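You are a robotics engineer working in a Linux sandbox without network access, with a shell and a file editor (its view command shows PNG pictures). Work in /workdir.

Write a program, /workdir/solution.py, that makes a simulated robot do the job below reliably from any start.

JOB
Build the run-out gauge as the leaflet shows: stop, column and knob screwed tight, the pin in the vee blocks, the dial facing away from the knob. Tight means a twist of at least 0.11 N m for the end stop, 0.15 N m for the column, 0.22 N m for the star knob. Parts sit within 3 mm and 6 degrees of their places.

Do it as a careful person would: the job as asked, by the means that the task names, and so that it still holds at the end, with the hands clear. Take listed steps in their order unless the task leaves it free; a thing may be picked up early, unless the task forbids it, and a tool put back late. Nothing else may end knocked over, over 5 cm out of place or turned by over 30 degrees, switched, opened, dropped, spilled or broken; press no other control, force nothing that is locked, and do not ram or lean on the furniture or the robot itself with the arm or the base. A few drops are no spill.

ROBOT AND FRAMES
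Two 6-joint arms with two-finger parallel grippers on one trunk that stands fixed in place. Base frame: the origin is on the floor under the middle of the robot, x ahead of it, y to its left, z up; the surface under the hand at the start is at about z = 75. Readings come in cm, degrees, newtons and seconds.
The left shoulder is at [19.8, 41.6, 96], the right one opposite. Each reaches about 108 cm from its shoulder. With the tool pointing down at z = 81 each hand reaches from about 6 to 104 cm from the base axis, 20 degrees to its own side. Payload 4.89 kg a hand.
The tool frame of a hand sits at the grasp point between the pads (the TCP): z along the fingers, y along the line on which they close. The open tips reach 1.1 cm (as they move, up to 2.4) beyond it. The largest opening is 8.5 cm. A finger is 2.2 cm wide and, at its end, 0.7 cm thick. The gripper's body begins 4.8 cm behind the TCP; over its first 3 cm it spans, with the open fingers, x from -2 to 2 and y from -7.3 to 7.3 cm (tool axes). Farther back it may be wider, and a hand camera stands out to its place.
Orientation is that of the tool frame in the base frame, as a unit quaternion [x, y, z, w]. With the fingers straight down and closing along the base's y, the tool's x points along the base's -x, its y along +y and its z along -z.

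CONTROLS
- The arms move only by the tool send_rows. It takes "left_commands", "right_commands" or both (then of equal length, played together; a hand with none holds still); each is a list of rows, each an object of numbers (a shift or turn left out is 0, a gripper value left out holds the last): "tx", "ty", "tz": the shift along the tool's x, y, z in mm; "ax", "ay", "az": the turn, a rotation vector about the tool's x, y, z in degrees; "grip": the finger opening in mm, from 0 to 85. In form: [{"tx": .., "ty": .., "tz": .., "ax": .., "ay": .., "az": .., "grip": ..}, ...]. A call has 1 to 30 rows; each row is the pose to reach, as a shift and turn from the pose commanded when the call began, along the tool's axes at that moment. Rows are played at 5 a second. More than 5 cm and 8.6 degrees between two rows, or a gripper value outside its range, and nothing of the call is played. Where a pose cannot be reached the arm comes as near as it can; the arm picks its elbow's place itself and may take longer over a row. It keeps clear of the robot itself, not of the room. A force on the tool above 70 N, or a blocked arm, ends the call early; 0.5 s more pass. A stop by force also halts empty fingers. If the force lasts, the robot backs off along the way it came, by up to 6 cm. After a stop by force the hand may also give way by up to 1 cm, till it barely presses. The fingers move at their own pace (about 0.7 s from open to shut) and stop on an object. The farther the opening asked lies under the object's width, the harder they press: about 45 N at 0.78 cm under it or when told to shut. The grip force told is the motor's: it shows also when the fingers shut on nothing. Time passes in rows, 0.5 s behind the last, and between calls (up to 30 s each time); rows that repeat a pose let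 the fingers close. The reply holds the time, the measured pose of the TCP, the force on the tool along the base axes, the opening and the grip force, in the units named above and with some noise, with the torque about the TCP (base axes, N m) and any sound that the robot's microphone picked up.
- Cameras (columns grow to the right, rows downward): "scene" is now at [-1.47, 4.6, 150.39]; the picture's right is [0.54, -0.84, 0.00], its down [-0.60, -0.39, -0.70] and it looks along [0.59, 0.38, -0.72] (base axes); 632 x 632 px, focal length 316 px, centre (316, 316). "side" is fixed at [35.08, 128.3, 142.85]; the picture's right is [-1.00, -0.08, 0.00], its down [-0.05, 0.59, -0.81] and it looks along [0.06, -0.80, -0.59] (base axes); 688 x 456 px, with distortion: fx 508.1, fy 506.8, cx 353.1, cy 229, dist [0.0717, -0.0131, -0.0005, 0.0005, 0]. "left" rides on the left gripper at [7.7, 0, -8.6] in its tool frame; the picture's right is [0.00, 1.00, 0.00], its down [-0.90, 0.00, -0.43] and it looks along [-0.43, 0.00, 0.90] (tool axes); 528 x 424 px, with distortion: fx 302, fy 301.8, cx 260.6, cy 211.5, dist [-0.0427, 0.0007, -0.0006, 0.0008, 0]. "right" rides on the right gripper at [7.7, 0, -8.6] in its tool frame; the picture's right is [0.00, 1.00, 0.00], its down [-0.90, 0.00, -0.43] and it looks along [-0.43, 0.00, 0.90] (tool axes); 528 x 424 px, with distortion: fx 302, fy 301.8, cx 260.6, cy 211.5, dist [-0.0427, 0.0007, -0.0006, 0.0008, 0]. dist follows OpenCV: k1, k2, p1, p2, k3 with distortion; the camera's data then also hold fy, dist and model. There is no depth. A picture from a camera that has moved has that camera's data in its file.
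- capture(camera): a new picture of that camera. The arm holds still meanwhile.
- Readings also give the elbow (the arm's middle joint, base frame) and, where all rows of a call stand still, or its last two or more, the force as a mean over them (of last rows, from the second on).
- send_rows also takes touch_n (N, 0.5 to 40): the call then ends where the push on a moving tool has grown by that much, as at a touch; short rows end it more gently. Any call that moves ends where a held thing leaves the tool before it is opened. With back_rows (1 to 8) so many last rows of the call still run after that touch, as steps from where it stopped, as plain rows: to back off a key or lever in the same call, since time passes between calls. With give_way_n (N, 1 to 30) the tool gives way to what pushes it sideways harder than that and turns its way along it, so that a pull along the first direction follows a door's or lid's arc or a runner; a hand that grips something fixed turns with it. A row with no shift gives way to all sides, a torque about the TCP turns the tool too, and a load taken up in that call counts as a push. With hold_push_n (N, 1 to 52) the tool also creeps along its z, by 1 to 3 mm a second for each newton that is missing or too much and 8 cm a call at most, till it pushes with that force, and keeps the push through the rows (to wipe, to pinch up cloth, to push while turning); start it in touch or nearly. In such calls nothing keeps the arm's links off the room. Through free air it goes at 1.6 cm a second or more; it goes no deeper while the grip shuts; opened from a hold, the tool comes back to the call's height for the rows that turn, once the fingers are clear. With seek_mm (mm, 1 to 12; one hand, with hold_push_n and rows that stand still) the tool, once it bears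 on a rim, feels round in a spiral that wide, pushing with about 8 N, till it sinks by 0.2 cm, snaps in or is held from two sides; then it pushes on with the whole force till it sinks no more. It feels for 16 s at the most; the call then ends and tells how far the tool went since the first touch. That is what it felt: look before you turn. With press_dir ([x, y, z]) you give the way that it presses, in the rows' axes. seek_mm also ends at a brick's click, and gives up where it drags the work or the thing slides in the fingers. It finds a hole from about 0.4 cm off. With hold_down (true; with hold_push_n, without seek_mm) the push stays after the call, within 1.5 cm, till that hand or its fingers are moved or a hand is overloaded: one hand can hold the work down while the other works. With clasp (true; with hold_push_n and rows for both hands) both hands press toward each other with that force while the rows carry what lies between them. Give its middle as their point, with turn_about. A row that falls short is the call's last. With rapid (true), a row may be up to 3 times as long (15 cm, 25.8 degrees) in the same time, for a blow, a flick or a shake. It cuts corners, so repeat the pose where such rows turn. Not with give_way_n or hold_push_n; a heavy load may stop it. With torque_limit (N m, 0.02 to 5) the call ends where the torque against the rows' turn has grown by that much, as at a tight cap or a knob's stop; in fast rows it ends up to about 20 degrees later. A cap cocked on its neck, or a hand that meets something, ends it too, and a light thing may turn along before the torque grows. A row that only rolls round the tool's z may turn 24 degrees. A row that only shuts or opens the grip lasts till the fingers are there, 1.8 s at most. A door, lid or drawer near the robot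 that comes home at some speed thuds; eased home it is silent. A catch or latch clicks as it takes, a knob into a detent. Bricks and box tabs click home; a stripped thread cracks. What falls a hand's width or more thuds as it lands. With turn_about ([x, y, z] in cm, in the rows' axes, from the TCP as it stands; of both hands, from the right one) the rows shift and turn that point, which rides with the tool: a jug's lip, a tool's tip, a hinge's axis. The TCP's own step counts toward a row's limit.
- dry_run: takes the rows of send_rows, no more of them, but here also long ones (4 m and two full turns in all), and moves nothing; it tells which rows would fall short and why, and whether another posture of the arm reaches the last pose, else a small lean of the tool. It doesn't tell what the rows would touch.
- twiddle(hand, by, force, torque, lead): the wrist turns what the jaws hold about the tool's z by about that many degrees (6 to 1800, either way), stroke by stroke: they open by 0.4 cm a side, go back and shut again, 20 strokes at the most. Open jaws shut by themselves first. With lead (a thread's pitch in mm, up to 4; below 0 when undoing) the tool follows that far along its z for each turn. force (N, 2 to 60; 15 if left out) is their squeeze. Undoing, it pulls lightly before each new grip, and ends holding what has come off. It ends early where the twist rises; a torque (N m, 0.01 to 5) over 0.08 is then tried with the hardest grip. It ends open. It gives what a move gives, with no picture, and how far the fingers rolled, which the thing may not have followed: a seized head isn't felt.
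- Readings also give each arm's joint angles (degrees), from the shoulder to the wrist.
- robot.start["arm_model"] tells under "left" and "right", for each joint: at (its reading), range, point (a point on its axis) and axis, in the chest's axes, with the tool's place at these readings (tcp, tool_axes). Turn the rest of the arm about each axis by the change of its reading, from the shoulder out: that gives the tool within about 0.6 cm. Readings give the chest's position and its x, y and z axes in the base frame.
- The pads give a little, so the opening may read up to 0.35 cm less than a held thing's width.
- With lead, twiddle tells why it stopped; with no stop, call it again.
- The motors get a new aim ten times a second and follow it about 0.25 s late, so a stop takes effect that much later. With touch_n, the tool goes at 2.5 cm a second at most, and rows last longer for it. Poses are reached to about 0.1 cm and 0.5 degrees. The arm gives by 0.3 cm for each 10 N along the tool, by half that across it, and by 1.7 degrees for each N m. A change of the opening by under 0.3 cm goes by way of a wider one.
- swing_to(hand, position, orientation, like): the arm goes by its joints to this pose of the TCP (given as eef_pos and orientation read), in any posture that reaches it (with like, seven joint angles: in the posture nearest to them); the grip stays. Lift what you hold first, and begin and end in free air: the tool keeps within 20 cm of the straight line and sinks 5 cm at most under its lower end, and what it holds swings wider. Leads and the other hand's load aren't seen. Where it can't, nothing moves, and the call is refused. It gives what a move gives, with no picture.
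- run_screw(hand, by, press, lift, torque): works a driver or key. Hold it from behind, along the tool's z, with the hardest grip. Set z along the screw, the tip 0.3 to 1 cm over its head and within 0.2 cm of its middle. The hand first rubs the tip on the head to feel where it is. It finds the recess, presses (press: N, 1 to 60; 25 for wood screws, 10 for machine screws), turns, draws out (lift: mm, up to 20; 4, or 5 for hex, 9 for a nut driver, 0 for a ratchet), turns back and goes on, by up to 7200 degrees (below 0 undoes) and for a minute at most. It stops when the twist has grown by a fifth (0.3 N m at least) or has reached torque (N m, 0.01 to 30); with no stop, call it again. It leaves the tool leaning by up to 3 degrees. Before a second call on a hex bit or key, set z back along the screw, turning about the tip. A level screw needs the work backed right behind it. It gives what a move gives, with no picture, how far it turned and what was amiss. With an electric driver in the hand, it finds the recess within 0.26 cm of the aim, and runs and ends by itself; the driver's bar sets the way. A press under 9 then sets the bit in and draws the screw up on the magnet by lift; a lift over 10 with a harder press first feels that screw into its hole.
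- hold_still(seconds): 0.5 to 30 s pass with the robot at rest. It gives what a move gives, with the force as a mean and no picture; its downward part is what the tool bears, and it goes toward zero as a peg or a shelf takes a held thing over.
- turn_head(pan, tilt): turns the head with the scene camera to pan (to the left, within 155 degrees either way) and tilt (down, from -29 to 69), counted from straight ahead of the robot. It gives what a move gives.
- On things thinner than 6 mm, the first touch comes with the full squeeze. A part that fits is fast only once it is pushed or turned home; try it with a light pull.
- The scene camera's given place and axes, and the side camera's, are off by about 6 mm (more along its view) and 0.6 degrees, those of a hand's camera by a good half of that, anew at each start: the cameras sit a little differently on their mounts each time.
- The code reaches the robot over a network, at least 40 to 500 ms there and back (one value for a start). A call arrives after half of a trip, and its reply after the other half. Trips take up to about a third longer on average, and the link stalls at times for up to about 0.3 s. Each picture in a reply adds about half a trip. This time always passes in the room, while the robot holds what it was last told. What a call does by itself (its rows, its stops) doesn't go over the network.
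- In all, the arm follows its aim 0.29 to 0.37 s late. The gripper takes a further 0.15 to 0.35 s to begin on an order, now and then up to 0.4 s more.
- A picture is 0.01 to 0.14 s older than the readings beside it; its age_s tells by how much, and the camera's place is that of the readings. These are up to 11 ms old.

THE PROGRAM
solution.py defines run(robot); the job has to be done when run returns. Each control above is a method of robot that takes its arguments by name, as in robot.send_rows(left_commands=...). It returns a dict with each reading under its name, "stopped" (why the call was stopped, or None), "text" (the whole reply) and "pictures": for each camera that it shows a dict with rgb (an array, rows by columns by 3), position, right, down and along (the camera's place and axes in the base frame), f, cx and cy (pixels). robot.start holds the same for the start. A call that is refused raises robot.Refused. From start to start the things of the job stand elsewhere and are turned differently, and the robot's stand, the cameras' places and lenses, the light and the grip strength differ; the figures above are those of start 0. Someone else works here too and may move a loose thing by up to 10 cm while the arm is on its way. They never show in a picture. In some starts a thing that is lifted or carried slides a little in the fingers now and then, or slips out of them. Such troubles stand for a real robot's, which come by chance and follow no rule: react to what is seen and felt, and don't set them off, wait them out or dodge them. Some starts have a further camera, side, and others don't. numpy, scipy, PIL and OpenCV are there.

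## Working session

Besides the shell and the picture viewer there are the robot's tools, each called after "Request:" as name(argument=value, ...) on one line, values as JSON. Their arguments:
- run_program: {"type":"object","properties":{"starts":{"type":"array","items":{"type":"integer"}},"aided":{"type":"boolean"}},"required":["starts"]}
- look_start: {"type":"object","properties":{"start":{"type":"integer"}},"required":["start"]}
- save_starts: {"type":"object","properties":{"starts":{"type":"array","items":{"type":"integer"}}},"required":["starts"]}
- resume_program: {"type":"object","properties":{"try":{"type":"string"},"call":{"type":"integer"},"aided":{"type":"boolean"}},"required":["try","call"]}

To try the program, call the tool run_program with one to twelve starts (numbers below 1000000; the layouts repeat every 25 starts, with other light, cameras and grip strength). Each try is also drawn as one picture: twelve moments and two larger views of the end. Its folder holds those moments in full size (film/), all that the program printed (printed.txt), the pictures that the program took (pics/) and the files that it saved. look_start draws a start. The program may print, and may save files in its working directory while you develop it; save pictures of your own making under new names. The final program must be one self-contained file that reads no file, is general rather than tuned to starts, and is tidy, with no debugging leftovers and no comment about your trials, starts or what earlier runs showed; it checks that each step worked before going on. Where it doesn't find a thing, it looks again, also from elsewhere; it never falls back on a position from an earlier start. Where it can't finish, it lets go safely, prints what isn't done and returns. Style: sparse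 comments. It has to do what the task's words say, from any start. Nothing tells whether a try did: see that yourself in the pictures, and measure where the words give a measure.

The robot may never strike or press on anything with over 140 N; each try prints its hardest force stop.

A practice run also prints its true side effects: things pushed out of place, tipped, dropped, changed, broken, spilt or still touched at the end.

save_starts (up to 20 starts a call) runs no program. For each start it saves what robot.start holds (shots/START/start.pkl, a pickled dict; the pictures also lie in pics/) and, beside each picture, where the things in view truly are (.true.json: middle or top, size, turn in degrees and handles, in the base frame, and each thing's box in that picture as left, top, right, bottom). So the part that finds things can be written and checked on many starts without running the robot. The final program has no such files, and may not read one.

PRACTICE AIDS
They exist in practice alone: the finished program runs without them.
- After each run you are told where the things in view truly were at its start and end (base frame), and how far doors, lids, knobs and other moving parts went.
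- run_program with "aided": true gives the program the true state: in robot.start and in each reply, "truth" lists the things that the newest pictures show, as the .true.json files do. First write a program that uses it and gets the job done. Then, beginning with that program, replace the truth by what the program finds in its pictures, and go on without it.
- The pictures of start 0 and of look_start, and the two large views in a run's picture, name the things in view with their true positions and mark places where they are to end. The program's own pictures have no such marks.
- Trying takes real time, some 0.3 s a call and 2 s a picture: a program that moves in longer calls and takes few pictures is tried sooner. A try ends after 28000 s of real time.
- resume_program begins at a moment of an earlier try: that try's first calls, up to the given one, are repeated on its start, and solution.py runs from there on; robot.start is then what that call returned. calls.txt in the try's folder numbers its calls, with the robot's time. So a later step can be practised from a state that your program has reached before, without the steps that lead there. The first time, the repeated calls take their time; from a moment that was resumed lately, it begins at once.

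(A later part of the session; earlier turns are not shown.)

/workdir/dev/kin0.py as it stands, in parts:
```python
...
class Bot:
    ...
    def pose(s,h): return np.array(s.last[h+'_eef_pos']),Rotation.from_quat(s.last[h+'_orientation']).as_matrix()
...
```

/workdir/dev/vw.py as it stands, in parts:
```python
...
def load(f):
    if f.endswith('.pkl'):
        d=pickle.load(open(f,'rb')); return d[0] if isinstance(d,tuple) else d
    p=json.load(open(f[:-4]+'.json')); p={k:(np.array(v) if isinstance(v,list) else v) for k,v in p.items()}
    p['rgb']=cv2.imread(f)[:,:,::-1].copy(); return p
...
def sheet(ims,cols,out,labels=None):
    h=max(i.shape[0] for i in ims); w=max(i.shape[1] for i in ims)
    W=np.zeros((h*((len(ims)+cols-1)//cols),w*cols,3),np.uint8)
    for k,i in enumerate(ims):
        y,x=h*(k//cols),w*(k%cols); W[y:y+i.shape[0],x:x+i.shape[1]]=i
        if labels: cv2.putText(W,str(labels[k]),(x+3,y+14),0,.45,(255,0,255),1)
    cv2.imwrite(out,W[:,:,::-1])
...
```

View /workdir/pics/a.png

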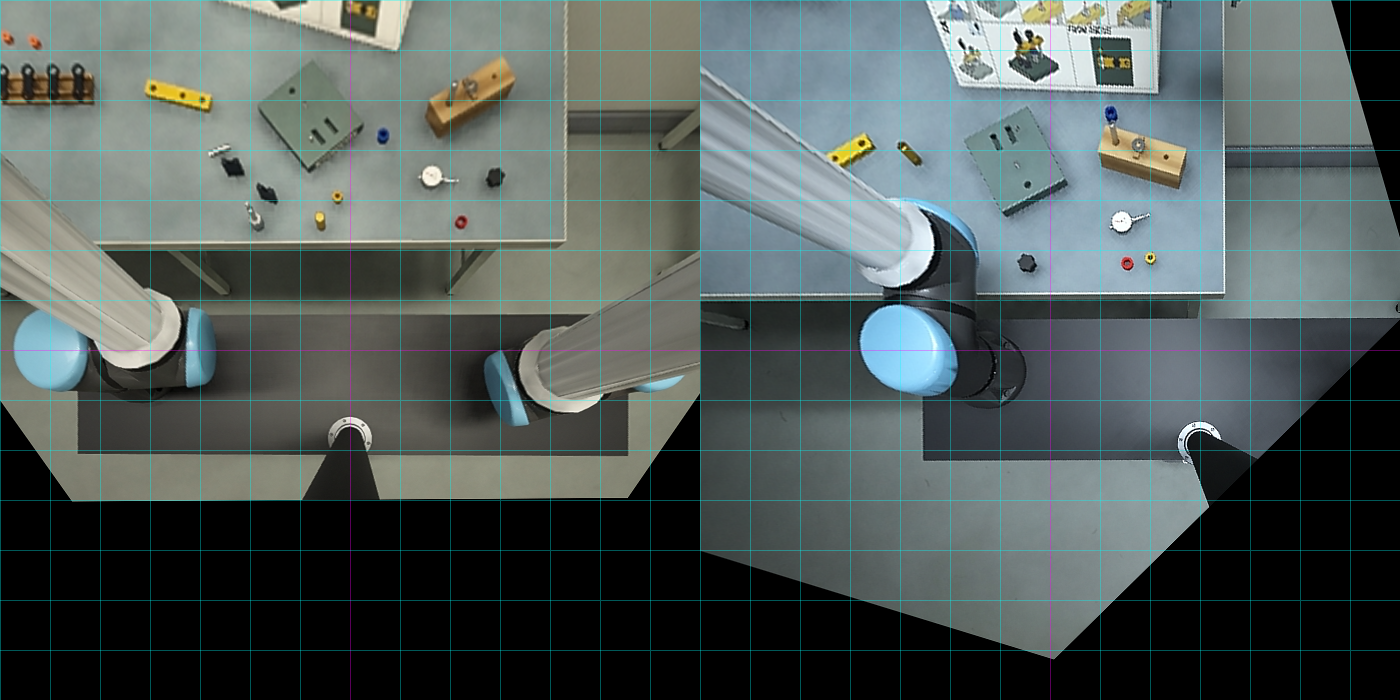

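View /workdir/pics/b.png

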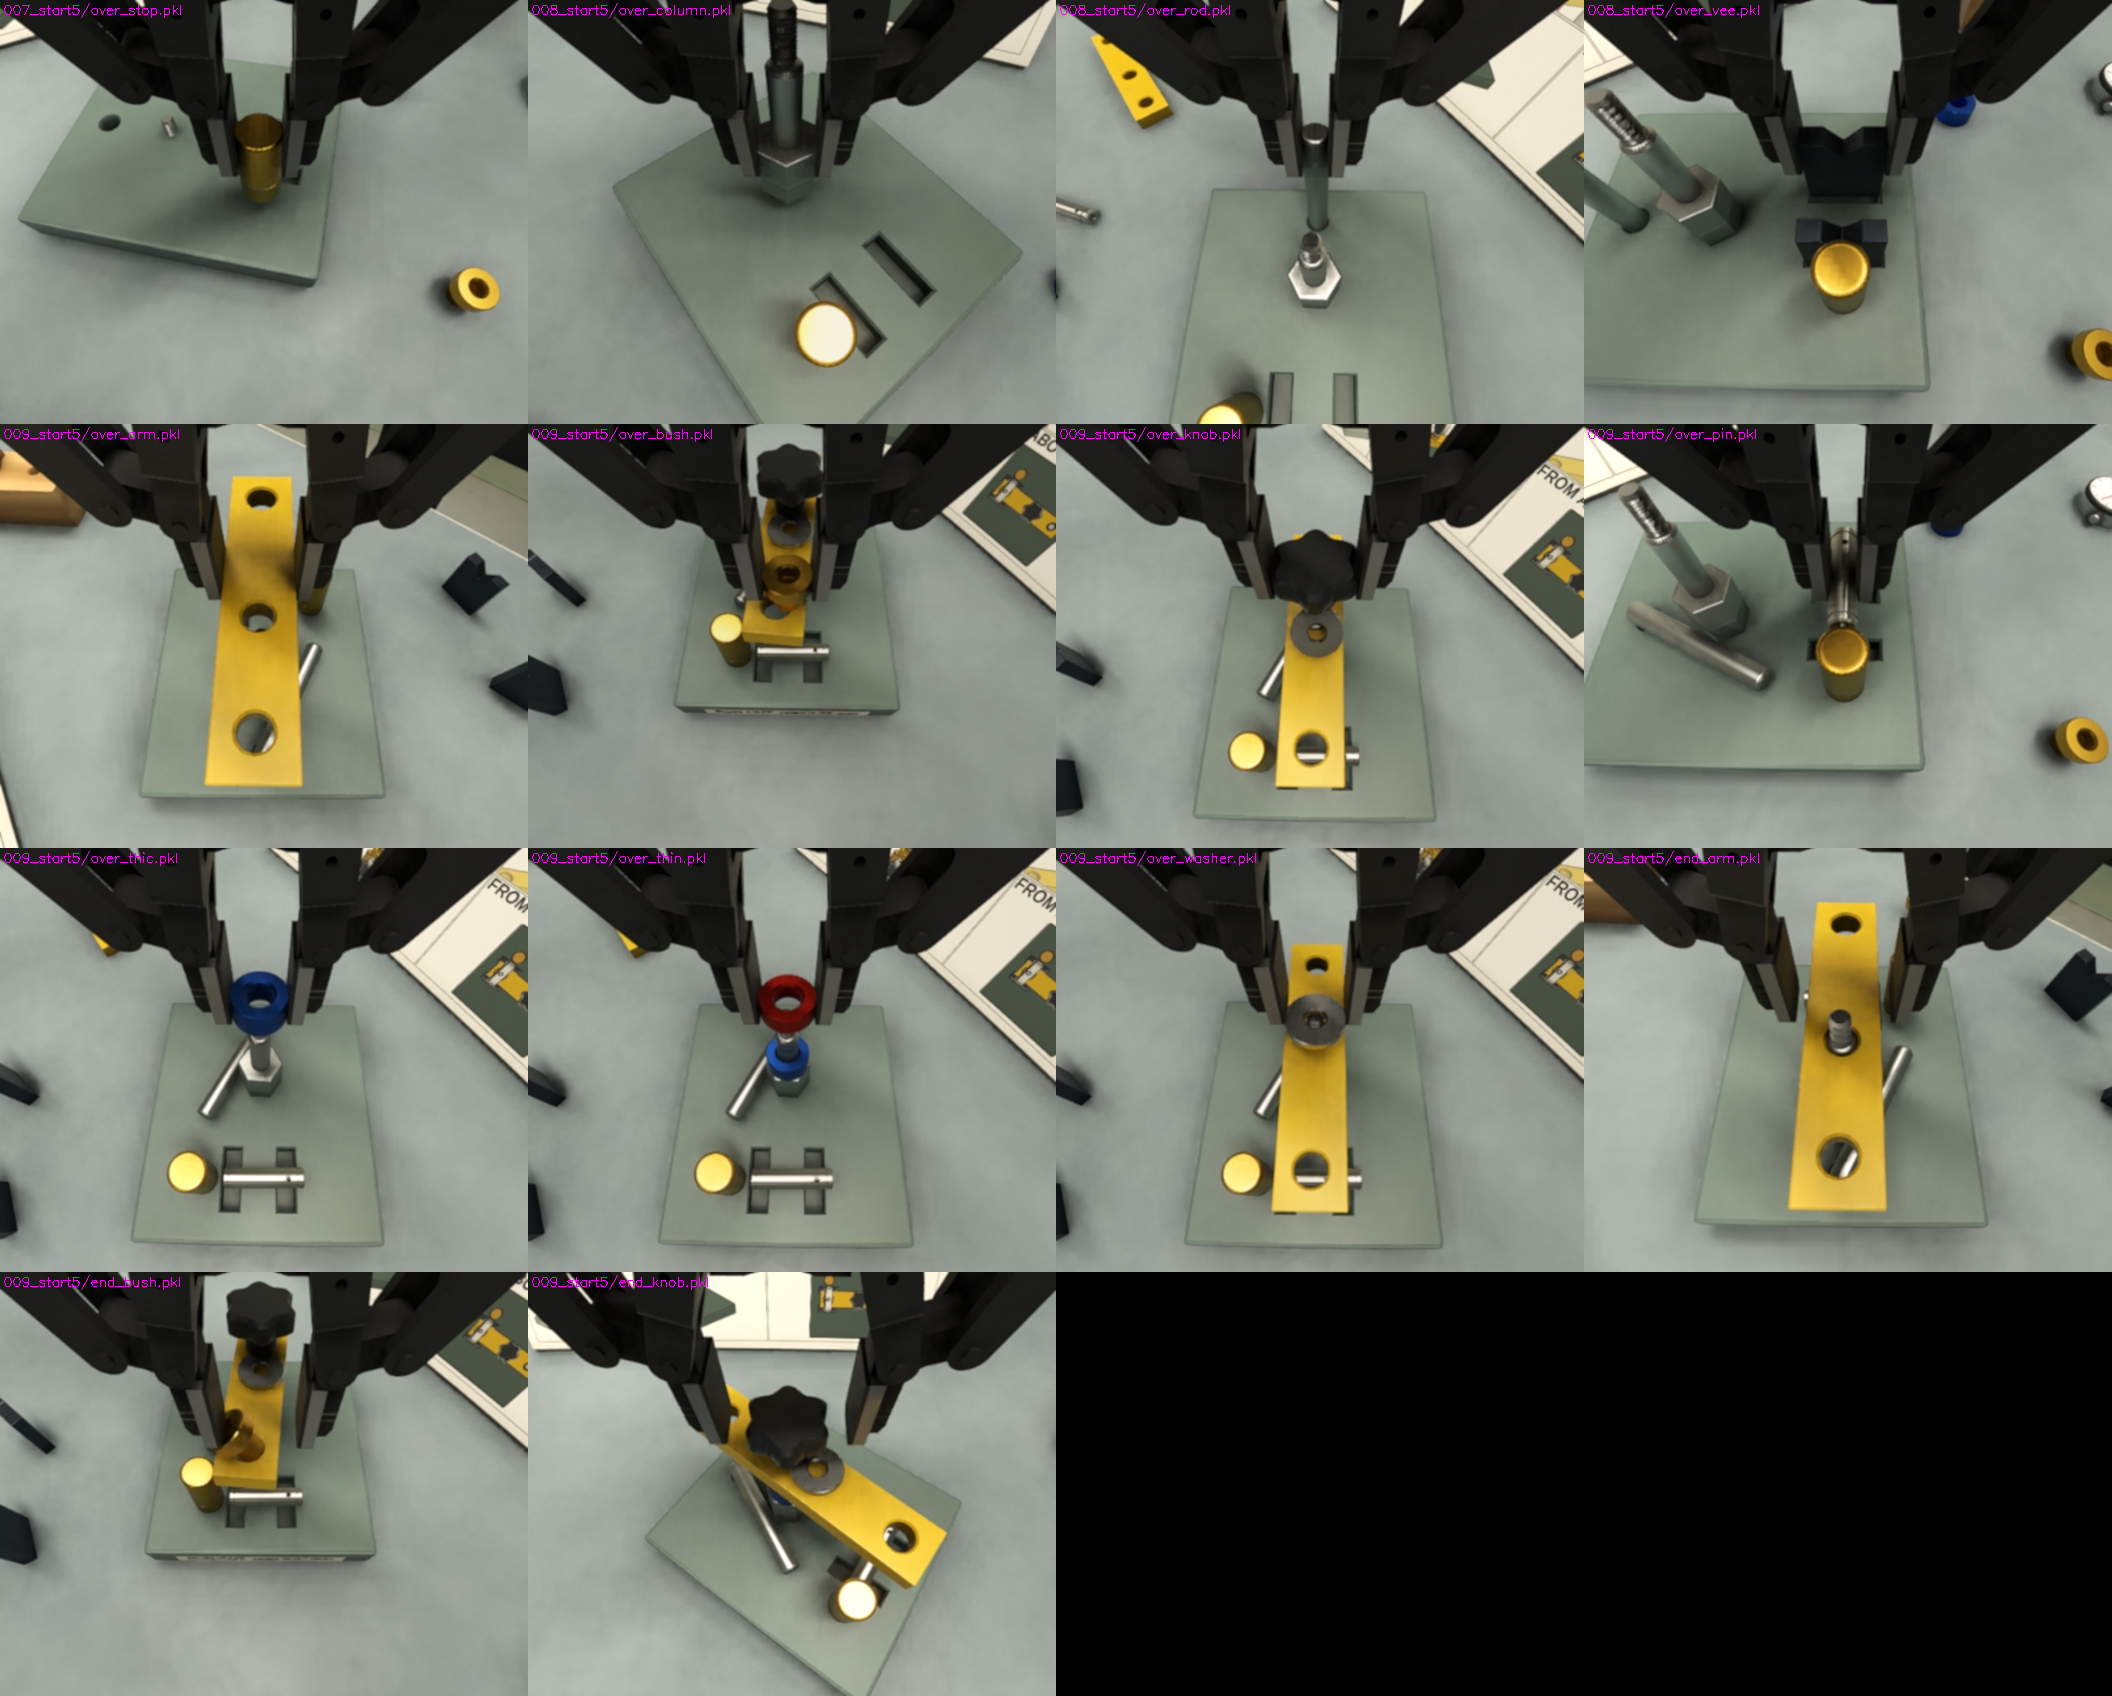

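```bash
mkdir -p /workdir/src && cd /workdir && cat > src/p0_geometry.py <<'EOF'
"""Builds the run-out gauge. Lengths are in cm, angles in degrees, poses are 4 x 4 matrices."""
from functools import lru_cache
from itertools import product

import cv2
import numpy as np
from numpy.linalg import inv, norm
from scipy.spatial import ConvexHull, Delaunay, cKDTree
from scipy.spatial.transform import Rotation

X, Y, Z = np.eye(3)
TABLE = 75.0


class Trouble(Exception):
    """A step did not go as planned."""


# ---------------------------------------------------------------- geometry

def rot(axis, angle=1.0):
    return cv2.Rodrigues(np.asarray(axis, float) * np.radians(angle))[0]


def rotvec(R):
    return Rotation.from_matrix(R).as_rotvec(degrees=True)


def unit(v):
    return v / (norm(v, axis=-1, keepdims=True) + 1e-12)


def frame(p=(0, 0, 0), R=np.eye(3)):
    T = np.eye(4)
    T[:3, :3], T[:3, 3] = R, p
    return T


def spin(angle, axis=Z):
    return frame(R=rot(axis, angle))


def nudge(v):
    return frame(v[:3], rot(v[3:]))


def slide(x, y, yaw, z=0.0):
    return frame((x, y, z), rot(Z, yaw))


def apply(T, points):
    return np.asarray(points, float) @ T[:3, :3].T + T[:3, 3]


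def shifted(T, shift):
    return frame(T[:3, 3] + shift, T[:3, :3])


def about(point, motion):
    """The motion taken about a point, along the axes that the point is given in."""
    return frame(point) @ motion @ frame(-np.asarray(point))


def blend(a, b, share):
    turn = rot(rotvec(a[:3, :3].T @ b[:3, :3]), share)
    return frame(a[:3, 3] + (b[:3, 3] - a[:3, 3]) * share, a[:3, :3] @ turn)


def distance(a, b):
    return norm(a[:3, 3] - b[:3, 3])


def angle_between(u, v):
    return np.degrees(np.arccos(np.clip(u @ v, -1, 1)))


def turn_between(a, b):
    return np.degrees(np.arccos(np.clip(((a[:3, :3] * b[:3, :3]).sum() - 1) / 2, -1, 1)))


def wrap(angle, period=360):
    return (angle + period / 2) % period - period / 2


def heading(v):
    return np.degrees(np.arctan2(v[1], v[0]))


def aligning(u, v):
    """The least rotation that takes the direction u to v."""
    return rot(unit(np.cross(u, v)), angle_between(u, v))


def pointing_down(yaw, pitch=0.0):
    """Tool axes with the camera behind the fingers, which lean by pitch toward the heading yaw."""
    return rot(Z, yaw) @ rot(-Y, pitch) @ np.diag([-1.0, 1.0, -1.0])


def box(x0, x1, y0, y1, z0, z1):
    return np.array(list(product((x0, x1), (y0, y1), (z0, z1))), float)


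def circle(r, z, x=0.0, y=0.0, n=24):
    a = np.arange(n) * 2 * np.pi / n
    return np.c_[x + r * np.cos(a), y + r * np.sin(a), np.full(n, z)]


def oblong(x, y, width, length, z):
    return np.array([(x + i * width / 2, y + j * length / 2, z) for i, j in ((-1, -1), (1, -1), (1, 1), (-1, 1))])


def cylinder(r, z0, z1, bevel=0.0, x=0.0, y=0.0, n=24):
    rings = [(r - bevel, z0), (r, z0 + bevel), (r, z1 - bevel), (r - bevel, z1)] if bevel else [(r, z0), (r, z1)]
    return np.vstack([circle(a, z, x, y, n) for a, z in rings])


def disc(centre, radius, step):
    """Grid points within a circle."""
    ticks = np.arange(-(radius // step), radius // step + 1) * step
    grid = np.array(list(product(ticks, ticks)))
    return grid[norm(grid, axis=1) <= radius] + np.asarray(centre)[:2]


class Solid:
    """A union of convex pieces."""

    def __init__(self, pieces):
        self.pieces = pieces
        self.hulls = [ConvexHull(p) for p in pieces]
        planes = [np.unique(h.equations.round(5), axis=0) for h in self.hulls]
        self.first = np.cumsum([0] + [len(p) for p in planes[:-1]])
        self.planes = np.vstack(planes)
        self.corners = np.vstack(pieces)
        self.centre = (self.corners.min(0) + self.corners.max(0)) / 2
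        self.radius = norm(self.corners - self.centre, axis=1).max()

    def gap_to(self, points, limit=4.0):
        """Distance to the nearest point, erring low; negative inside."""
        near = points[((points - self.centre) ** 2).sum(1) < (self.radius + limit) ** 2]
        if not len(near):
            return limit
        depth = self.planes[:, :3] @ near.T + self.planes[:, 3:]
        return min(limit, min(part.max(0).min() for part in np.split(depth, self.first[1:])))

    def hides(self, points, eye, shrink=0.03):
        a = points @ self.planes[:, :3].T + self.planes[:, 3] + shrink
        b = self.planes[:, :3] @ eye + self.planes[:, 3] + shrink
        t = a / (a - b + 1e-12)
        enter = np.maximum.reduceat(np.where(a > 0, np.where(b > 0, 2, t), 0), self.first, axis=1)
        leave = np.minimum.reduceat(np.where((b > 0) & (a <= 0), t, 1), self.first, axis=1)
        return (enter < leave).any(1)

    def surface(self, pitch):
        points = []
        for hull in self.hulls:
            for a, b, c in hull.points[hull.simplices]:
                n = int(max(norm(b - a), norm(c - a), norm(c - b)) / pitch * 1.5) + 1
                u, v = np.triu_indices(n + 1)
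                points.append(a + np.outer(u, b - a) / n + np.outer(v - u, c - a) / n)
        points = np.vstack(points)
        return points[np.unique(np.round(points / pitch), axis=0, return_index=True)[1]]
EOF
cat > src/p1_kinematics.py <<'EOF'


# ---------------------------------------------------------------- the robot's body

SIDES = ('left', 'right')
MIRROR = {'left': np.diag([1.0, -1.0, 1.0, 1.0]), 'right': np.eye(4)}
ROOT = np.array([6.0, -42.0, 96.0])
UPPER, FORE, OFFSET, WRIST, HAND = 42.5, 39.2, 13.4, 10.0, 24.2
LIMITS = np.array([[-165, 165], [-90, 108], [14, 158], [-60, 268], [15, 165], [-168, 168]])
OPEN = 8.5
LENS = np.array([7.7, 0.0, -8.6])
LENS_PITCH = 25.5


def root_of(side):
    return apply(MIRROR[side], ROOT)


def joints(side, T):
    """Joint angles for a tool pose, or None where it is out of reach."""
    T = MIRROR[side] @ T @ MIRROR[side]
    x, t = T[:3, 0], T[:3, 2]
    wrist = T[:3, 3] - HAND * t - ROOT
    radius = np.hypot(*wrist[:2])
    if radius <= OFFSET + 1:
        return None
    pan = np.arctan2(wrist[1], wrist[0]) - np.arcsin(OFFSET / radius)
    u, v = np.array([np.cos(pan), np.sin(pan), 0]), np.array([-np.sin(pan), np.cos(pan), 0])
    w = unit(t @ u * Z - t[2] * u)
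    out, up = (wrist - WRIST * w) @ u, (wrist - WRIST * w)[2]
    c = (out * out + up * up - UPPER ** 2 - FORE ** 2) / (2 * UPPER * FORE)
    if abs(c) > 1:
        return None
    elbow = np.arccos(c)
    lift = np.arctan2(out, up) - np.arctan2(FORE * np.sin(elbow), UPPER + FORE * c)
    q = np.degrees([pan, lift, elbow, lift + elbow - np.arctan2(-w[2], w @ u), np.arccos(np.clip(t @ v, -1, 1)),
                    np.arctan2(T[:3, 1] @ w, -x @ w)])
    return q


def in_range(q):
    return q is not None and bool(((q > LIMITS[:, 0]) & (q < LIMITS[:, 1])).all())


def posture(side, q):
    """The tool's pose and the points that the arm runs through, from the shoulder to the gripper."""
    pan, lift, elbow, bend, swing, roll = np.radians(q)
    u, v = np.array([np.cos(pan), np.sin(pan), 0]), np.array([-np.sin(pan), np.cos(pan), 0])
    dip = lift + elbow - bend
    w = np.cos(dip) * u - np.sin(dip) * Z
    t = (-np.sin(dip) * u - np.cos(dip) * Z) * np.sin(swing) + v * np.cos(swing)
    x = -w * np.cos(roll) - np.cross(t, w) * np.sin(roll)
    links = ROOT + np.cumsum([OFFSET * v, UPPER * (np.sin(lift) * u + np.cos(lift) * Z), -OFFSET * v,
                              FORE * (np.sin(lift + elbow) * u + np.cos(lift + elbow) * Z),
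                              OFFSET * v, WRIST * w, (HAND - 14) * t], axis=0)
    T = frame(links[-1] + 14 * t, np.c_[x, np.cross(t, x), t])
    return MIRROR[side] @ T @ MIRROR[side], apply(MIRROR[side], links)


def tip_reach(gap):
    """How far the fingertips stand beyond the TCP at this opening."""
    return 2.42 - 5.715 * (1 - np.sqrt(1 - ((gap - 1.15) / 11.43) ** 2))


def finger_pieces(gap):
    e, g, pieces = tip_reach(gap), gap / 2, []
    for s in (1, -1):
        pieces.append(np.r_[box(-1.1, 1.1, s * g, s * (g + .7), e - 3.8, e),
                            box(-.9, .9, s * g, s * (g + 1.35), e - 3.8, e - .6)])
        pieces.append(np.r_[box(-1.4, 1.4, s * g, s * (g + 1.4), e - 3.8, e - 3.7),
                            box(-1.7, 1.7, s * (g - .1), s * (g + 3.3), e - 5, e - 4.3),
                            box(-2, 2, s * .6, s * (6.4 + .23 * g), -9.5, -6.9 - .3 * g)])
    return pieces + [box(-2, 2, -3, 3, -9, -4.8)]


@lru_cache(None)
def gripper_at(gap):
    body = [cylinder(4.3, -16, -8, n=8), box(2, 10.4, -1.8, 1.8, -12.4, -8), box(-6, -2, -2.1, 2.1, -12.8, -8.2)]
    return Solid(finger_pieces(gap) + body)


def gripper(gap):
    return gripper_at(round(float(gap), 1))


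TRUNK = Solid([box(-11, 17.5, -55.5, 55.5, 76, 80.3), cylinder(5, 80, 156, x=-7, n=8)]
              + [cylinder(8, 80, 104, x=6, y=y, n=12) for y in (42, -42)]).surface(2.0)


def segment_gap(points, a, b):
    share = np.clip((points - a) @ (b - a) / ((b - a) @ (b - a)), 0, 1)
    return np.sqrt(((points - a - np.outer(share, b - a)) ** 2).sum(1).min())


def clearance(side, T, gap, cloud, load=None):
    """Room round the arm and its load at a tool pose; -9 where that pose cannot be taken."""
    q = joints(side, T)
    if not in_range(q):
        return -9.0
    hand, links, to_tool = gripper(gap), posture(side, q)[1], inv(T)
    if apply(T, hand.corners)[:, 2].min() < TABLE + .05 or links[:, 2].min() < TABLE + 8:
        return -9.0
    room = hand.gap_to(apply(to_tool, np.r_[cloud, TRUNK]))
    upper_arm = links[0] + np.outer(np.linspace(-.1, .8, 12), links[1] - links[0])
    room = min(room, hand.gap_to(apply(to_tool, upper_arm), 12) - 6.5)
    tall = cloud[cloud[:, 2] > links[2:, 2].min() - 11]
    if len(tall):
        room = min(room, min(segment_gap(tall, a, b) for a, b in zip(links[2:], links[3:])) - 7)
    if load:
        shape, grasp = load
        room = min(room, shape.gap_to(apply(inv(T @ grasp), cloud)),
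                   apply(T @ grasp, shape.corners)[:, 2].min() - TABLE)
    return room


def straight(a, b, step, turn=8.0):
    n = int(max(1, np.ceil(distance(a, b) / step), np.ceil(turn_between(a, b) / turn)))
    return [blend(a, b, k / n) for k in range(1, n + 1)]


def paced(path, step, turn):
    """The path as rows of even length, without its first pose."""
    effort = np.cumsum([0] + [max(distance(a, b) / step, turn_between(a, b) / turn, 1e-6)
                              for a, b in zip(path, path[1:])])
    marks = np.linspace(0, effort[-1], int(np.ceil(effort[-1])) + 1)[1:]
    places = np.interp(marks, effort, np.arange(len(path))).clip(0, len(path) - 1.000001)
    return [blend(path[int(p)], path[int(p) + 1], p % 1) for p in places]


def leg(side, start, goal, room, margin):
    """Stretches from start to goal that keep as low as the things below allow, or None."""
    qa, qb = joints(side, start), joints(side, goal)
    if qa is None or not in_range(qb):
        return None
    n = int(max(2, (abs(qb - qa) / [1.4, 1.4, 2.5, 4, 4, 7]).max()))
    path = [posture(side, q)[0] for q in np.linspace(qa, qb, n + 1)]
    run = np.cumsum([0] + [distance(a, b) + turn_between(a, b) / 8 for a, b in zip(path, path[1:])])
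    ends = room(start), room(goal)
    needs = np.minimum(margin, np.minimum(max(ends[0], 0) + run / 2, ends[1] + (run[-1] - run) / 2)) - .05
    heights = np.linspace(start[2, 3], goal[2, 3], n + 1)
    for k in range(1, n):
        while room(shifted(path[k], (heights[k] - path[k][2, 3]) * Z)) < needs[k]:
            heights[k] += 1.5
            if heights[k] > TABLE + 48:
                return None
    heights = (heights[None] - abs(run[None] - run[:, None]) * .8).max(1)
    path = [shifted(T, (z - T[2, 3]) * Z) for T, z in zip(path, heights)]
    up, down = [start] + straight(start, path[0], 1.5), [path[-1]] + straight(path[-1], goal, 1.5)
    checks = [(T, needs[0]) for T in up[2:]] + list(zip(path[1:], needs[1:])) + [(T, needs[-1]) for T in down]
    if any(room(T) < need - .4 for T, need in checks):
        return None
    return [part for part in (up, path, down) if part is path or distance(part[0], part[-1]) > .05]


def route(side, start, goal, room, margin=2.0):
    """Stretches that lead from start to goal, if need be backing out and swinging round nearer the shoulder."""
    def drawn_in(T):
        out = unit((T[:3, 3] - root_of(side)) * [1, 1, 0])
        return frame(root_of(side) + 58 * out + 15 * Z, pointing_down(heading(out)))

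    def backed(T, length):
        way = [T] + straight(T, T @ frame(-length * Z), 1.5)
        return way if length == 0 or all(room(P) > min(room(T), margin) - .4 for P in way[1:]) else None

    for detour, back_start, back_goal in product((False, True), (0, 7, 15), (0, 7, 15)):
        out, into = backed(start, back_start), backed(goal, back_goal)
        if out is None or into is None:
            continue
        stops = [out[-1]] + ([drawn_in(start), drawn_in(goal)] if detour else []) + [into[-1]]
        way = [out] if back_start else []
        for a, b in zip(stops, stops[1:]):
            stretches = leg(side, a, b, room, margin)
            if stretches is None:
                break
            way += stretches
        else:
            return way + ([into[::-1]] if back_goal else [])
    return None
EOF
python - <<'EOF'
import time
src=open('/workdir/src/p0_geometry.py').read()+open('/workdir/src/p1_kinematics.py').read()
exec(src)
g={}; exec(open('/workdir/dev/kin0.py').read(),g)
rng=np.random.default_rng(0)
for i in range(6):
    side=SIDES[i%2]
    T=frame([50+rng.normal()*10,rng.normal()*20,85],pointing_down(rng.uniform(-180,180),rng.uniform(-40,40)))
    q=joints(side,T); print(q.round(1),np.abs(q-g['ik'](side,T[:3,3],T[:3,:3])).max(),np.abs(posture(side,q)[0]-T).max())
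cloud=rng.uniform([30,-20,75],[70,20,80],(7000,3))
t=time.time()
for i in range(100): c=clearance(side,T,4,cloud)
print(c,(time.time()-t)*10,'ms',len(TRUNK))
t=time.time()
w=route('left',frame([30,10,86],pointing_down(0)),frame([75,0,86],pointing_down(100,20)),lambda T:clearance('left',T,4,cloud))
print(time.time()-t,[len(s) for s in w] if w else None)
EOF
```

```text
[  44.2   33.1  110.4  165.9  122.4 -127.6] 1.934117221935594e-08 7.837286375433905e-12
[ 39.7  25.5 113.4 157.3  90.4   1.2] 1.6696390048309695e-08 7.30437932361383e-12
[ 47.3  40.8 100.9 179.9  78.  165.2] 1.4939516290723986e-08 6.338041202980094e-12
[ 50.7  17.3 114.2 109.1 103.4 -29.3] 1.4344546883648945e-08 7.352340958277637e-12
[ 40.2  29.8  96.  120.5  93.3 -31.8] 1.7784572037271573e-08 7.624123554705875e-12
[ 48.1  46.7  71.4 129.5  87.3 -13.1] 2.4077834837044065e-08 7.297273896256229e-12
4.0 2.234797477722168 ms 3500
0.21741652488708496 [43]
```

```bash
cd /workdir && python -c "
import sys; sys.path.insert(0,'dev')
from vw import *
ims=[]
for n in ['setting_pin0','setting_pin1','gauge_arm0','gauge_arm1','dial_indicator0','dial_indicator1','parts_holder0','parts_holder1','end_stop1','stem_bush1','star_knob1','vee_block1']:
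    im=load(f'runs/005_start5/{n}.pkl')['rgb'][::-1,::-1]
    h=60 if n[:3] in('set','end','ste','sta','vee') else 130
    ims.append(cv2.resize(im[212-h:212+h,267-h:267+h],(480,480),interpolation=cv2.INTER_CUBIC))
sheet(ims,4,'pics/a.png')
"
```

```text
(no output)
```

View /workdir/pics/a.png

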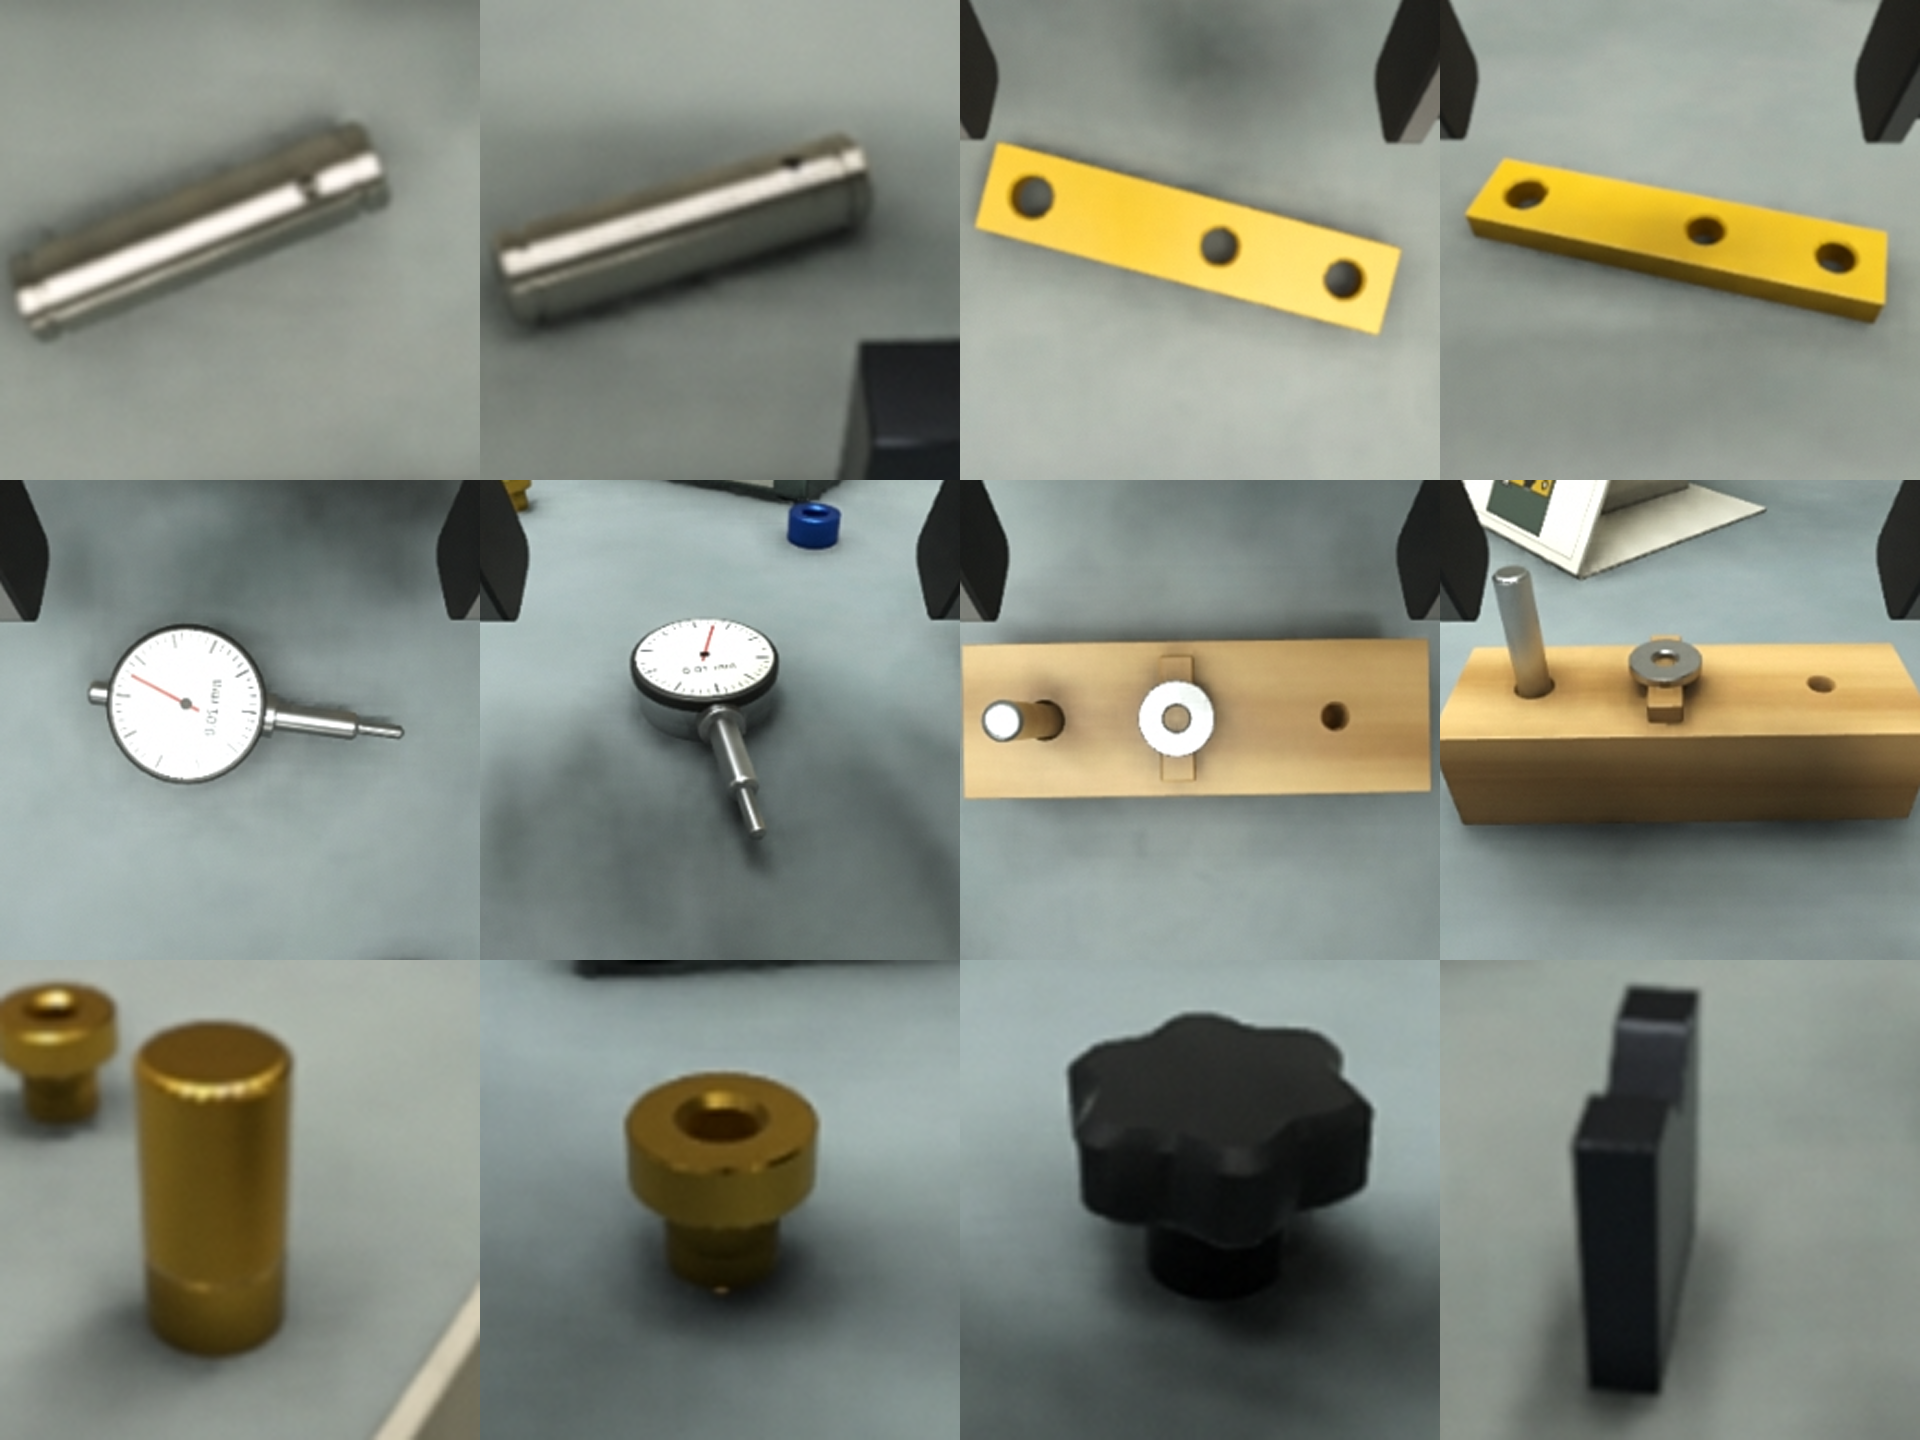

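```bash
cd /workdir && cat > src/p4_hand.py <<'EOF'


# ---------------------------------------------------------------- one arm

class Rig:
    """The robot and its latest readings."""

    def __init__(self, robot):
        self.robot, self.now = robot, robot.start

    def call(self, control, **arguments):
        try:
            reply = getattr(self.robot, control)(**arguments)
        except self.robot.Refused as refusal:
            raise Trouble(f'{control} was refused: {refusal}')
        if 'left_eef_pos' in reply:
            self.now = reply
        return reply

    def picture(self, camera):
        self.call('hold_still', seconds=.5)
        return self.call('capture', camera=camera)['pictures'][camera]


class Hand:
    def __init__(self, rig, side):
        self.rig, self.side, self.root = rig, side, root_of(side)
        self.mount = np.eye(4)
        self.calibrated = self.parked = False
        self.part = self.grasp = None

    def reading(self, name):
        return np.array(self.rig.now[f'{self.side}_{name}'])

    @property
    def pose(self):
        return frame(self.reading('eef_pos'), Rotation.from_quat(self.reading('orientation')).as_matrix())

    @property
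    def gap(self):
        return float(self.reading('finger_gap'))

    def send(self, rows, **options):
        return self.rig.call('send_rows', **{f'{self.side}_commands': rows}, **options)['stopped']

    def follow(self, poses, opening=None, **options):
        """Plays the poses as rows and tells why the arm stopped early, if it did."""
        self.parked = False
        start, rows = self.pose, []
        for k, T in enumerate(poses):
            step = inv(start) @ T
            row = dict(zip(('tx', 'ty', 'tz', 'ax', 'ay', 'az'), np.r_[step[:3, 3] * 10, rotvec(step[:3, :3])].tolist()))
            rows.append(row if opening is None else dict(row, grip=float(opening * 10)))
            if len(rows) == 30 or turn_between(start, T) > 165 or k == len(poses) - 1:
                stopped = self.send(rows, **options)
                if stopped:
                    return stopped
                start, rows = T, []
        return None

    def line(self, goal, step=2.0, **options):
        return self.follow(straight(self.pose, goal, step), **options)

    def settle(self, goal, tolerance=.04):
        for _ in range(5):
            error = self.pose[:3, 3] - goal[:3, 3]
            if norm(error * [1, 1, .5]) < tolerance and turn_between(self.pose, goal) < .3:
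                break
            if self.follow(straight(self.pose, goal, 1.0) + [goal]):
                break

    def set_opening(self, opening):
        self.send([{'grip': float(np.clip(opening, 0, OPEN) * 10)}] * 2)

    def look(self):
        picture = self.rig.picture(self.side)
        return View(picture, self.pose, self.gap, self.mount)
EOF
cat > src/p2_vision.py <<'EOF'


class View:
    def __init__(self, picture, tool=None, gap=None, mount=np.eye(4)):
        self.picture, self.tool, self.gap = picture, tool, gap
EOF
cat > dev/collect1.py <<'EOF'
import pickle, time
def run(robot):
    t0=time.time()
    rig=Rig(robot); H={s:Hand(rig,s) for s in SIDES}
    def save(name,v): pickle.dump((v.picture,v.tool,v.gap),open(name+'.pkl','wb'))
    none=np.array([[200.,0,75]])
    for h in H.values():
        T=h.pose; h.line(shifted(T,(114-T[2,3])*Z),4)
        goal=MIRROR[h.side]@frame([-4,-88,114],pointing_down(-100))@MIRROR[h.side]
        way=route(h.side,h.pose,goal,lambda T:clearance(h.side,T,OPEN,none))
        print(h.side,h.follow([T for s in way for T in paced(s,4.5,8)]),h.pose[:3,3],h.reading('joint angles'))
    save('scene',View(rig.picture('scene')))
    print('t',rig.now['t'],time.time()-t0,time.time())
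EOF
cat > build.py <<'EOF'
import sys,glob
parts=sorted(glob.glob('/workdir/src/p*.py'))
src=''.join(open(p).read() for p in parts)
for extra in sys.argv[1:]: src+='\n\n'+open(extra).read()
open('/workdir/solution.py','w').write(src)
print(len(src.split('\n')),'lines')
EOF
python build.py dev/collect1.py
```

```text
437 lines
```

Request:
run_program(starts=[0,1,2,4])

```text
start 0: the program ran to its end; ended at 16 s after 7 calls; force stops 0; side effects: none; picture: runs/010_start0/film.png
truly, at the start (base frame, cm): gauge base middle [46.0, 48.6, 76.8], turned 65.0 degrees; vee block middle [35.5, 67.7, 77.1], turned 8.0 degrees; vee block middle [25.9, 65.8, 77.1], turned 16.0 degrees; setting pin middle [40.2, 76.3, 75.6], turned 8.0 degrees; guide rod middle [51.8, 28.9, 79.6], turned -79.0 degrees; thick spacer middle [29.5, 52.4, 75.7], turned 40.0 degrees; thin spacer middle [61.1, 11.8, 75.5], turned -73.0 degrees; gauge arm middle [53.5, 76.4, 75.6], turned 150.0 degrees; washer middle [52.7, 24.2, 80.4], turned -79.0 degrees; stem bush middle [68.5, 9.0, 76.0], turned 22.0 degrees; dial indicator middle [47.9, 8.0, 75.8], turned -77.0 degrees; end stop middle [31.0, 68.9, 77.1], turned 72.0 degrees; column middle [30.8, 31.6, 79.1], turned 16.0 degrees; star knob middle [42.8, 30.2, 76.3], turned -166.0 degrees; parts holder middle [52.8, 23.5, 77.6], turned -79.0 degrees
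truly, at the end (base frame, cm): gauge base middle [46.0, 48.6, 76.8], turned 65.0 degrees; vee block middle [35.5, 67.7, 77.1], turned 8.0 degrees; vee block middle [25.9, 65.8, 77.1], turned 16.0 degrees; setting pin middle [40.2, 76.3, 75.6], turned 8.0 degrees; guide rod middle [51.8, 28.9, 79.6], turned -79.0 degrees; thick spacer middle [29.5, 52.4, 75.7], turned 40.0 degrees; thin spacer middle [61.1, 11.8, 75.5], turned -73.0 degrees; gauge arm middle [53.5, 76.4, 75.6], turned 150.0 degrees; washer middle [52.7, 24.2, 80.4], turned -79.0 degrees; stem bush middle [68.5, 9.0, 76.0], turned 22.0 degrees; dial indicator middle [47.9, 8.0, 75.8], turned -77.0 degrees; end stop middle [31.0, 68.9, 77.1], turned 72.0 degrees; column middle [30.8, 31.6, 79.1], turned 16.0 degrees; star knob middle [42.8, 30.2, 76.3], turned -166.0 degrees
left None [ -4.13  87.97 113.92] [-119.    -5.5    0.    95.8   90.3   89.9  -18.8]
right None [ -3.85 -88.09 114.16] [-118.7   -5.5    0.    95.4   90.1   89.9  -18.9]
t 15.6 11.854534149169922 1797883813.3278744

start 1: the program ran to its end; ended at 18 s after 7 calls; force stops 0; side effects: none; picture: runs/010_start1/film.png
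truly, at the start (base frame, cm): gauge base middle [39.7, 34.5, 76.8], turned -115.0 degrees; vee block middle [48.6, 68.1, 77.1], turned 31.0 degrees; vee block middle [36.8, 66.7, 77.1], turned 24.0 degrees; setting pin middle [43.6, 71.6, 75.6], turned -34.0 degrees; guide rod middle [54.6, 15.3, 79.6], turned -93.0 degrees; thick spacer middle [31.9, 18.6, 75.7], turned -5.0 degrees; thin spacer middle [61.1, -0.2, 75.5], turned 11.0 degrees; gauge arm middle [62.9, 55.8, 75.6], turned 56.0 degrees; washer middle [54.4, 10.5, 80.4], turned -93.0 degrees; stem bush middle [57.4, 22.2, 76.0], turned 36.0 degrees; dial indicator middle [42.2, 9.7, 75.8], turned 81.0 degrees; end stop middle [33.6, 51.3, 77.1], turned 111.0 degrees; column middle [55.4, 34.0, 79.1], turned -35.0 degrees; star knob middle [30.3, 12.9, 76.3], turned -134.0 degrees; parts holder middle [54.4, 9.8, 77.6], turned -93.0 degrees; leaflet middle [72.1, 27.7, 88.3], turned -91.0 degrees
truly, at the end (base frame, cm): gauge base middle [39.7, 34.5, 76.8], turned -115.0 degrees; vee block middle [48.6, 68.1, 77.1], turned 31.0 degrees; vee block middle [36.8, 66.7, 77.1], turned 24.0 degrees; setting pin middle [43.6, 71.6, 75.6], turned -34.0 degrees; guide rod middle [54.6, 15.3, 79.6], turned -93.0 degrees; thick spacer middle [31.9, 18.6, 75.7], turned -5.0 degrees; thin spacer middle [61.1, -0.2, 75.5], turned 11.0 degrees; gauge arm middle [62.9, 55.8, 75.6], turned 56.0 degrees; washer middle [54.4, 10.5, 80.4], turned -93.0 degrees; stem bush middle [57.4, 22.2, 76.0], turned 36.0 degrees; dial indicator middle [42.2, 9.7, 75.8], turned 81.0 degrees; end stop middle [33.6, 51.3, 77.1], turned 111.0 degrees; column middle [55.4, 34.0, 79.1], turned -35.0 degrees; star knob middle [30.3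, 12.9, 76.3], turned -134.0 degrees
left None [ -3.89  87.71 113.92] [-118.9   -6.     0.    96.1   90.1   89.8  -18.9]
right None [ -3.82 -87.76 114.06] [-118.8   -5.8    0.    95.7   89.7   89.9  -18.8]
t 17.3 13.435521841049194 1797883814.9110575

start 2: the program ran to its end; ended at 18 s after 6 calls; force stops 0; side effects: none; picture: runs/010_start2/film.png
truly, at the start (base frame, cm): gauge base middle [75.0, 9.2, 76.8], turned 65.0 degrees; vee block middle [68.7, 25.3, 77.1], turned -64.0 degrees; vee block middle [78.3, 38.1, 77.1], turned -20.0 degrees; setting pin middle [82.8, 29.9, 75.6], turned -63.0 degrees; guide rod middle [55.8, -15.0, 79.6], turned -124.0 degrees; thick spacer middle [49.3, 3.3, 75.7], turned 60.0 degrees; thin spacer middle [39.7, 7.1, 75.5], turned -100.0 degrees; gauge arm middle [91.6, 21.2, 75.6], turned 92.0 degrees; washer middle [53.1, -19.0, 80.4], turned -124.0 degrees; stem bush middle [59.0, 6.2, 76.0], turned 32.0 degrees; dial indicator middle [61.4, -2.2, 75.8], turned -90.0 degrees; end stop middle [61.1, 30.1, 77.1], turned -58.0 degrees; column middle [60.4, 22.2, 79.1], turned -31.0 degrees; star knob middle [64.8, -11.3, 76.3], turned -59.0 degrees; parts holder middle [52.7, -19.6, 77.6], turned -124.0 degrees; leaflet middle [92.8, -10.8, 88.3], turned -122.0 degrees
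truly, at the end (base frame, cm): gauge base middle [75.0, 9.2, 76.8], turned 65.0 degrees; vee block middle [68.7, 25.3, 77.1], turned -64.0 degrees; vee block middle [78.3, 38.1, 77.1], turned -20.0 degrees; setting pin middle [82.8, 29.9, 75.6], turned -63.0 degrees; guide rod middle [55.8, -15.0, 79.6], turned -124.0 degrees; thick spacer middle [49.3, 3.3, 75.7], turned 60.0 degrees; thin spacer middle [39.7, 7.1, 75.5], turned -100.0 degrees; gauge arm middle [91.6, 21.2, 75.6], turned 92.0 degrees; washer middle [53.1, -19.0, 80.4], turned -124.0 degrees; stem bush middle [59.0, 6.2, 76.0], turned 32.0 degrees; dial indicator middle [61.4, -2.2, 75.8], turned -90.0 degrees; end stop middle [61.1, 30.1, 77.1], turned -58.0 degrees; column middle [60.4, 22.2, 79.1], turned -31.0 degrees; star knob middle [64.8, -11.3, 76.3], turned -59.0 degrees
left None [ -3.97  87.94 114.12] [-118.7   -5.7    0.    95.7   90.1   90.1  -18.6]
right None [ -4.01 -88.02 114.06] [-118.9   -5.5    0.    95.5   90.    89.8  -18.9]
t 17.1 13.82294225692749 1797883815.4011116

start 4: the program ran to its end; ended at 16 s after 7 calls; force stops 0; side effects: none; picture: runs/010_start4/film.png
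truly, at the start (base frame, cm): gauge base middle [39.7, 46.4, 76.8], turned -95.0 degrees; vee block middle [35.7, 78.7, 77.1], turned 9.0 degrees; vee block middle [23.5, 75.8, 77.1], turned 0.0 degrees; setting pin middle [45.3, 75.2, 75.6], turned -16.0 degrees; guide rod middle [45.2, 25.5, 79.6], turned -85.0 degrees; thick spacer middle [28.6, 26.5, 75.7], turned 72.0 degrees; thin spacer middle [60.9, 24.8, 75.5], turned -33.0 degrees; gauge arm middle [59.3, 75.8, 75.6], turned -119.0 degrees; washer middle [45.6, 20.7, 80.4], turned -85.0 degrees; stem bush middle [55.5, 27.9, 76.0], turned -77.0 degrees; dial indicator middle [29.7, 18.5, 75.8], turned 118.0 degrees; end stop middle [26.3, 57.1, 77.1], turned 155.0 degrees; column middle [47.8, 64.1, 79.1], turned 12.0 degrees; star knob middle [26.0, 47.4, 76.3], turned 17.0 degrees; parts holder middle [45.6, 20.1, 77.6], turned -85.0 degrees; outer plate middle [51.0, 107.4, 77.0], turned 0.0 degrees
truly, at the end (base frame, cm): gauge base middle [39.7, 46.4, 76.8], turned -95.0 degrees; vee block middle [35.7, 78.7, 77.1], turned 9.0 degrees; vee block middle [23.5, 75.8, 77.1], turned 0.0 degrees; setting pin middle [45.3, 75.2, 75.6], turned -16.0 degrees; guide rod middle [45.2, 25.5, 79.6], turned -85.0 degrees; thick spacer middle [28.6, 26.5, 75.7], turned 72.0 degrees; thin spacer middle [60.9, 24.8, 75.5], turned -33.0 degrees; gauge arm middle [59.3, 75.8, 75.6], turned -119.0 degrees; washer middle [45.6, 20.7, 80.4], turned -85.0 degrees; stem bush middle [55.5, 27.9, 76.0], turned -77.0 degrees; dial indicator middle [29.7, 18.5, 75.8], turned 118.0 degrees; end stop middle [26.3, 57.1, 77.1], turned 155.0 degrees; column middle [47.8, 64.1, 79.1], turned 12.0 degrees; star knob middle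 [26.0, 47.4, 76.3], turned 17.0 degrees
left None [ -4.12  88.13 114.11] [-118.8   -5.2    0.    95.2   89.8   90.1  -18.9]
right None [ -4.02 -88.16 114.01] [-118.9   -5.3    0.    95.5   90.2   89.7  -19. ]
t 15.6 11.361304521560669 1797883813.0760274
```

```bash
ls /workdir/runs
```

```text
003_start5
004_start1
005_start5
006_start5
007_start5
008_start5
009_start5
010_start0
010_start1
010_start2
010_start4
```

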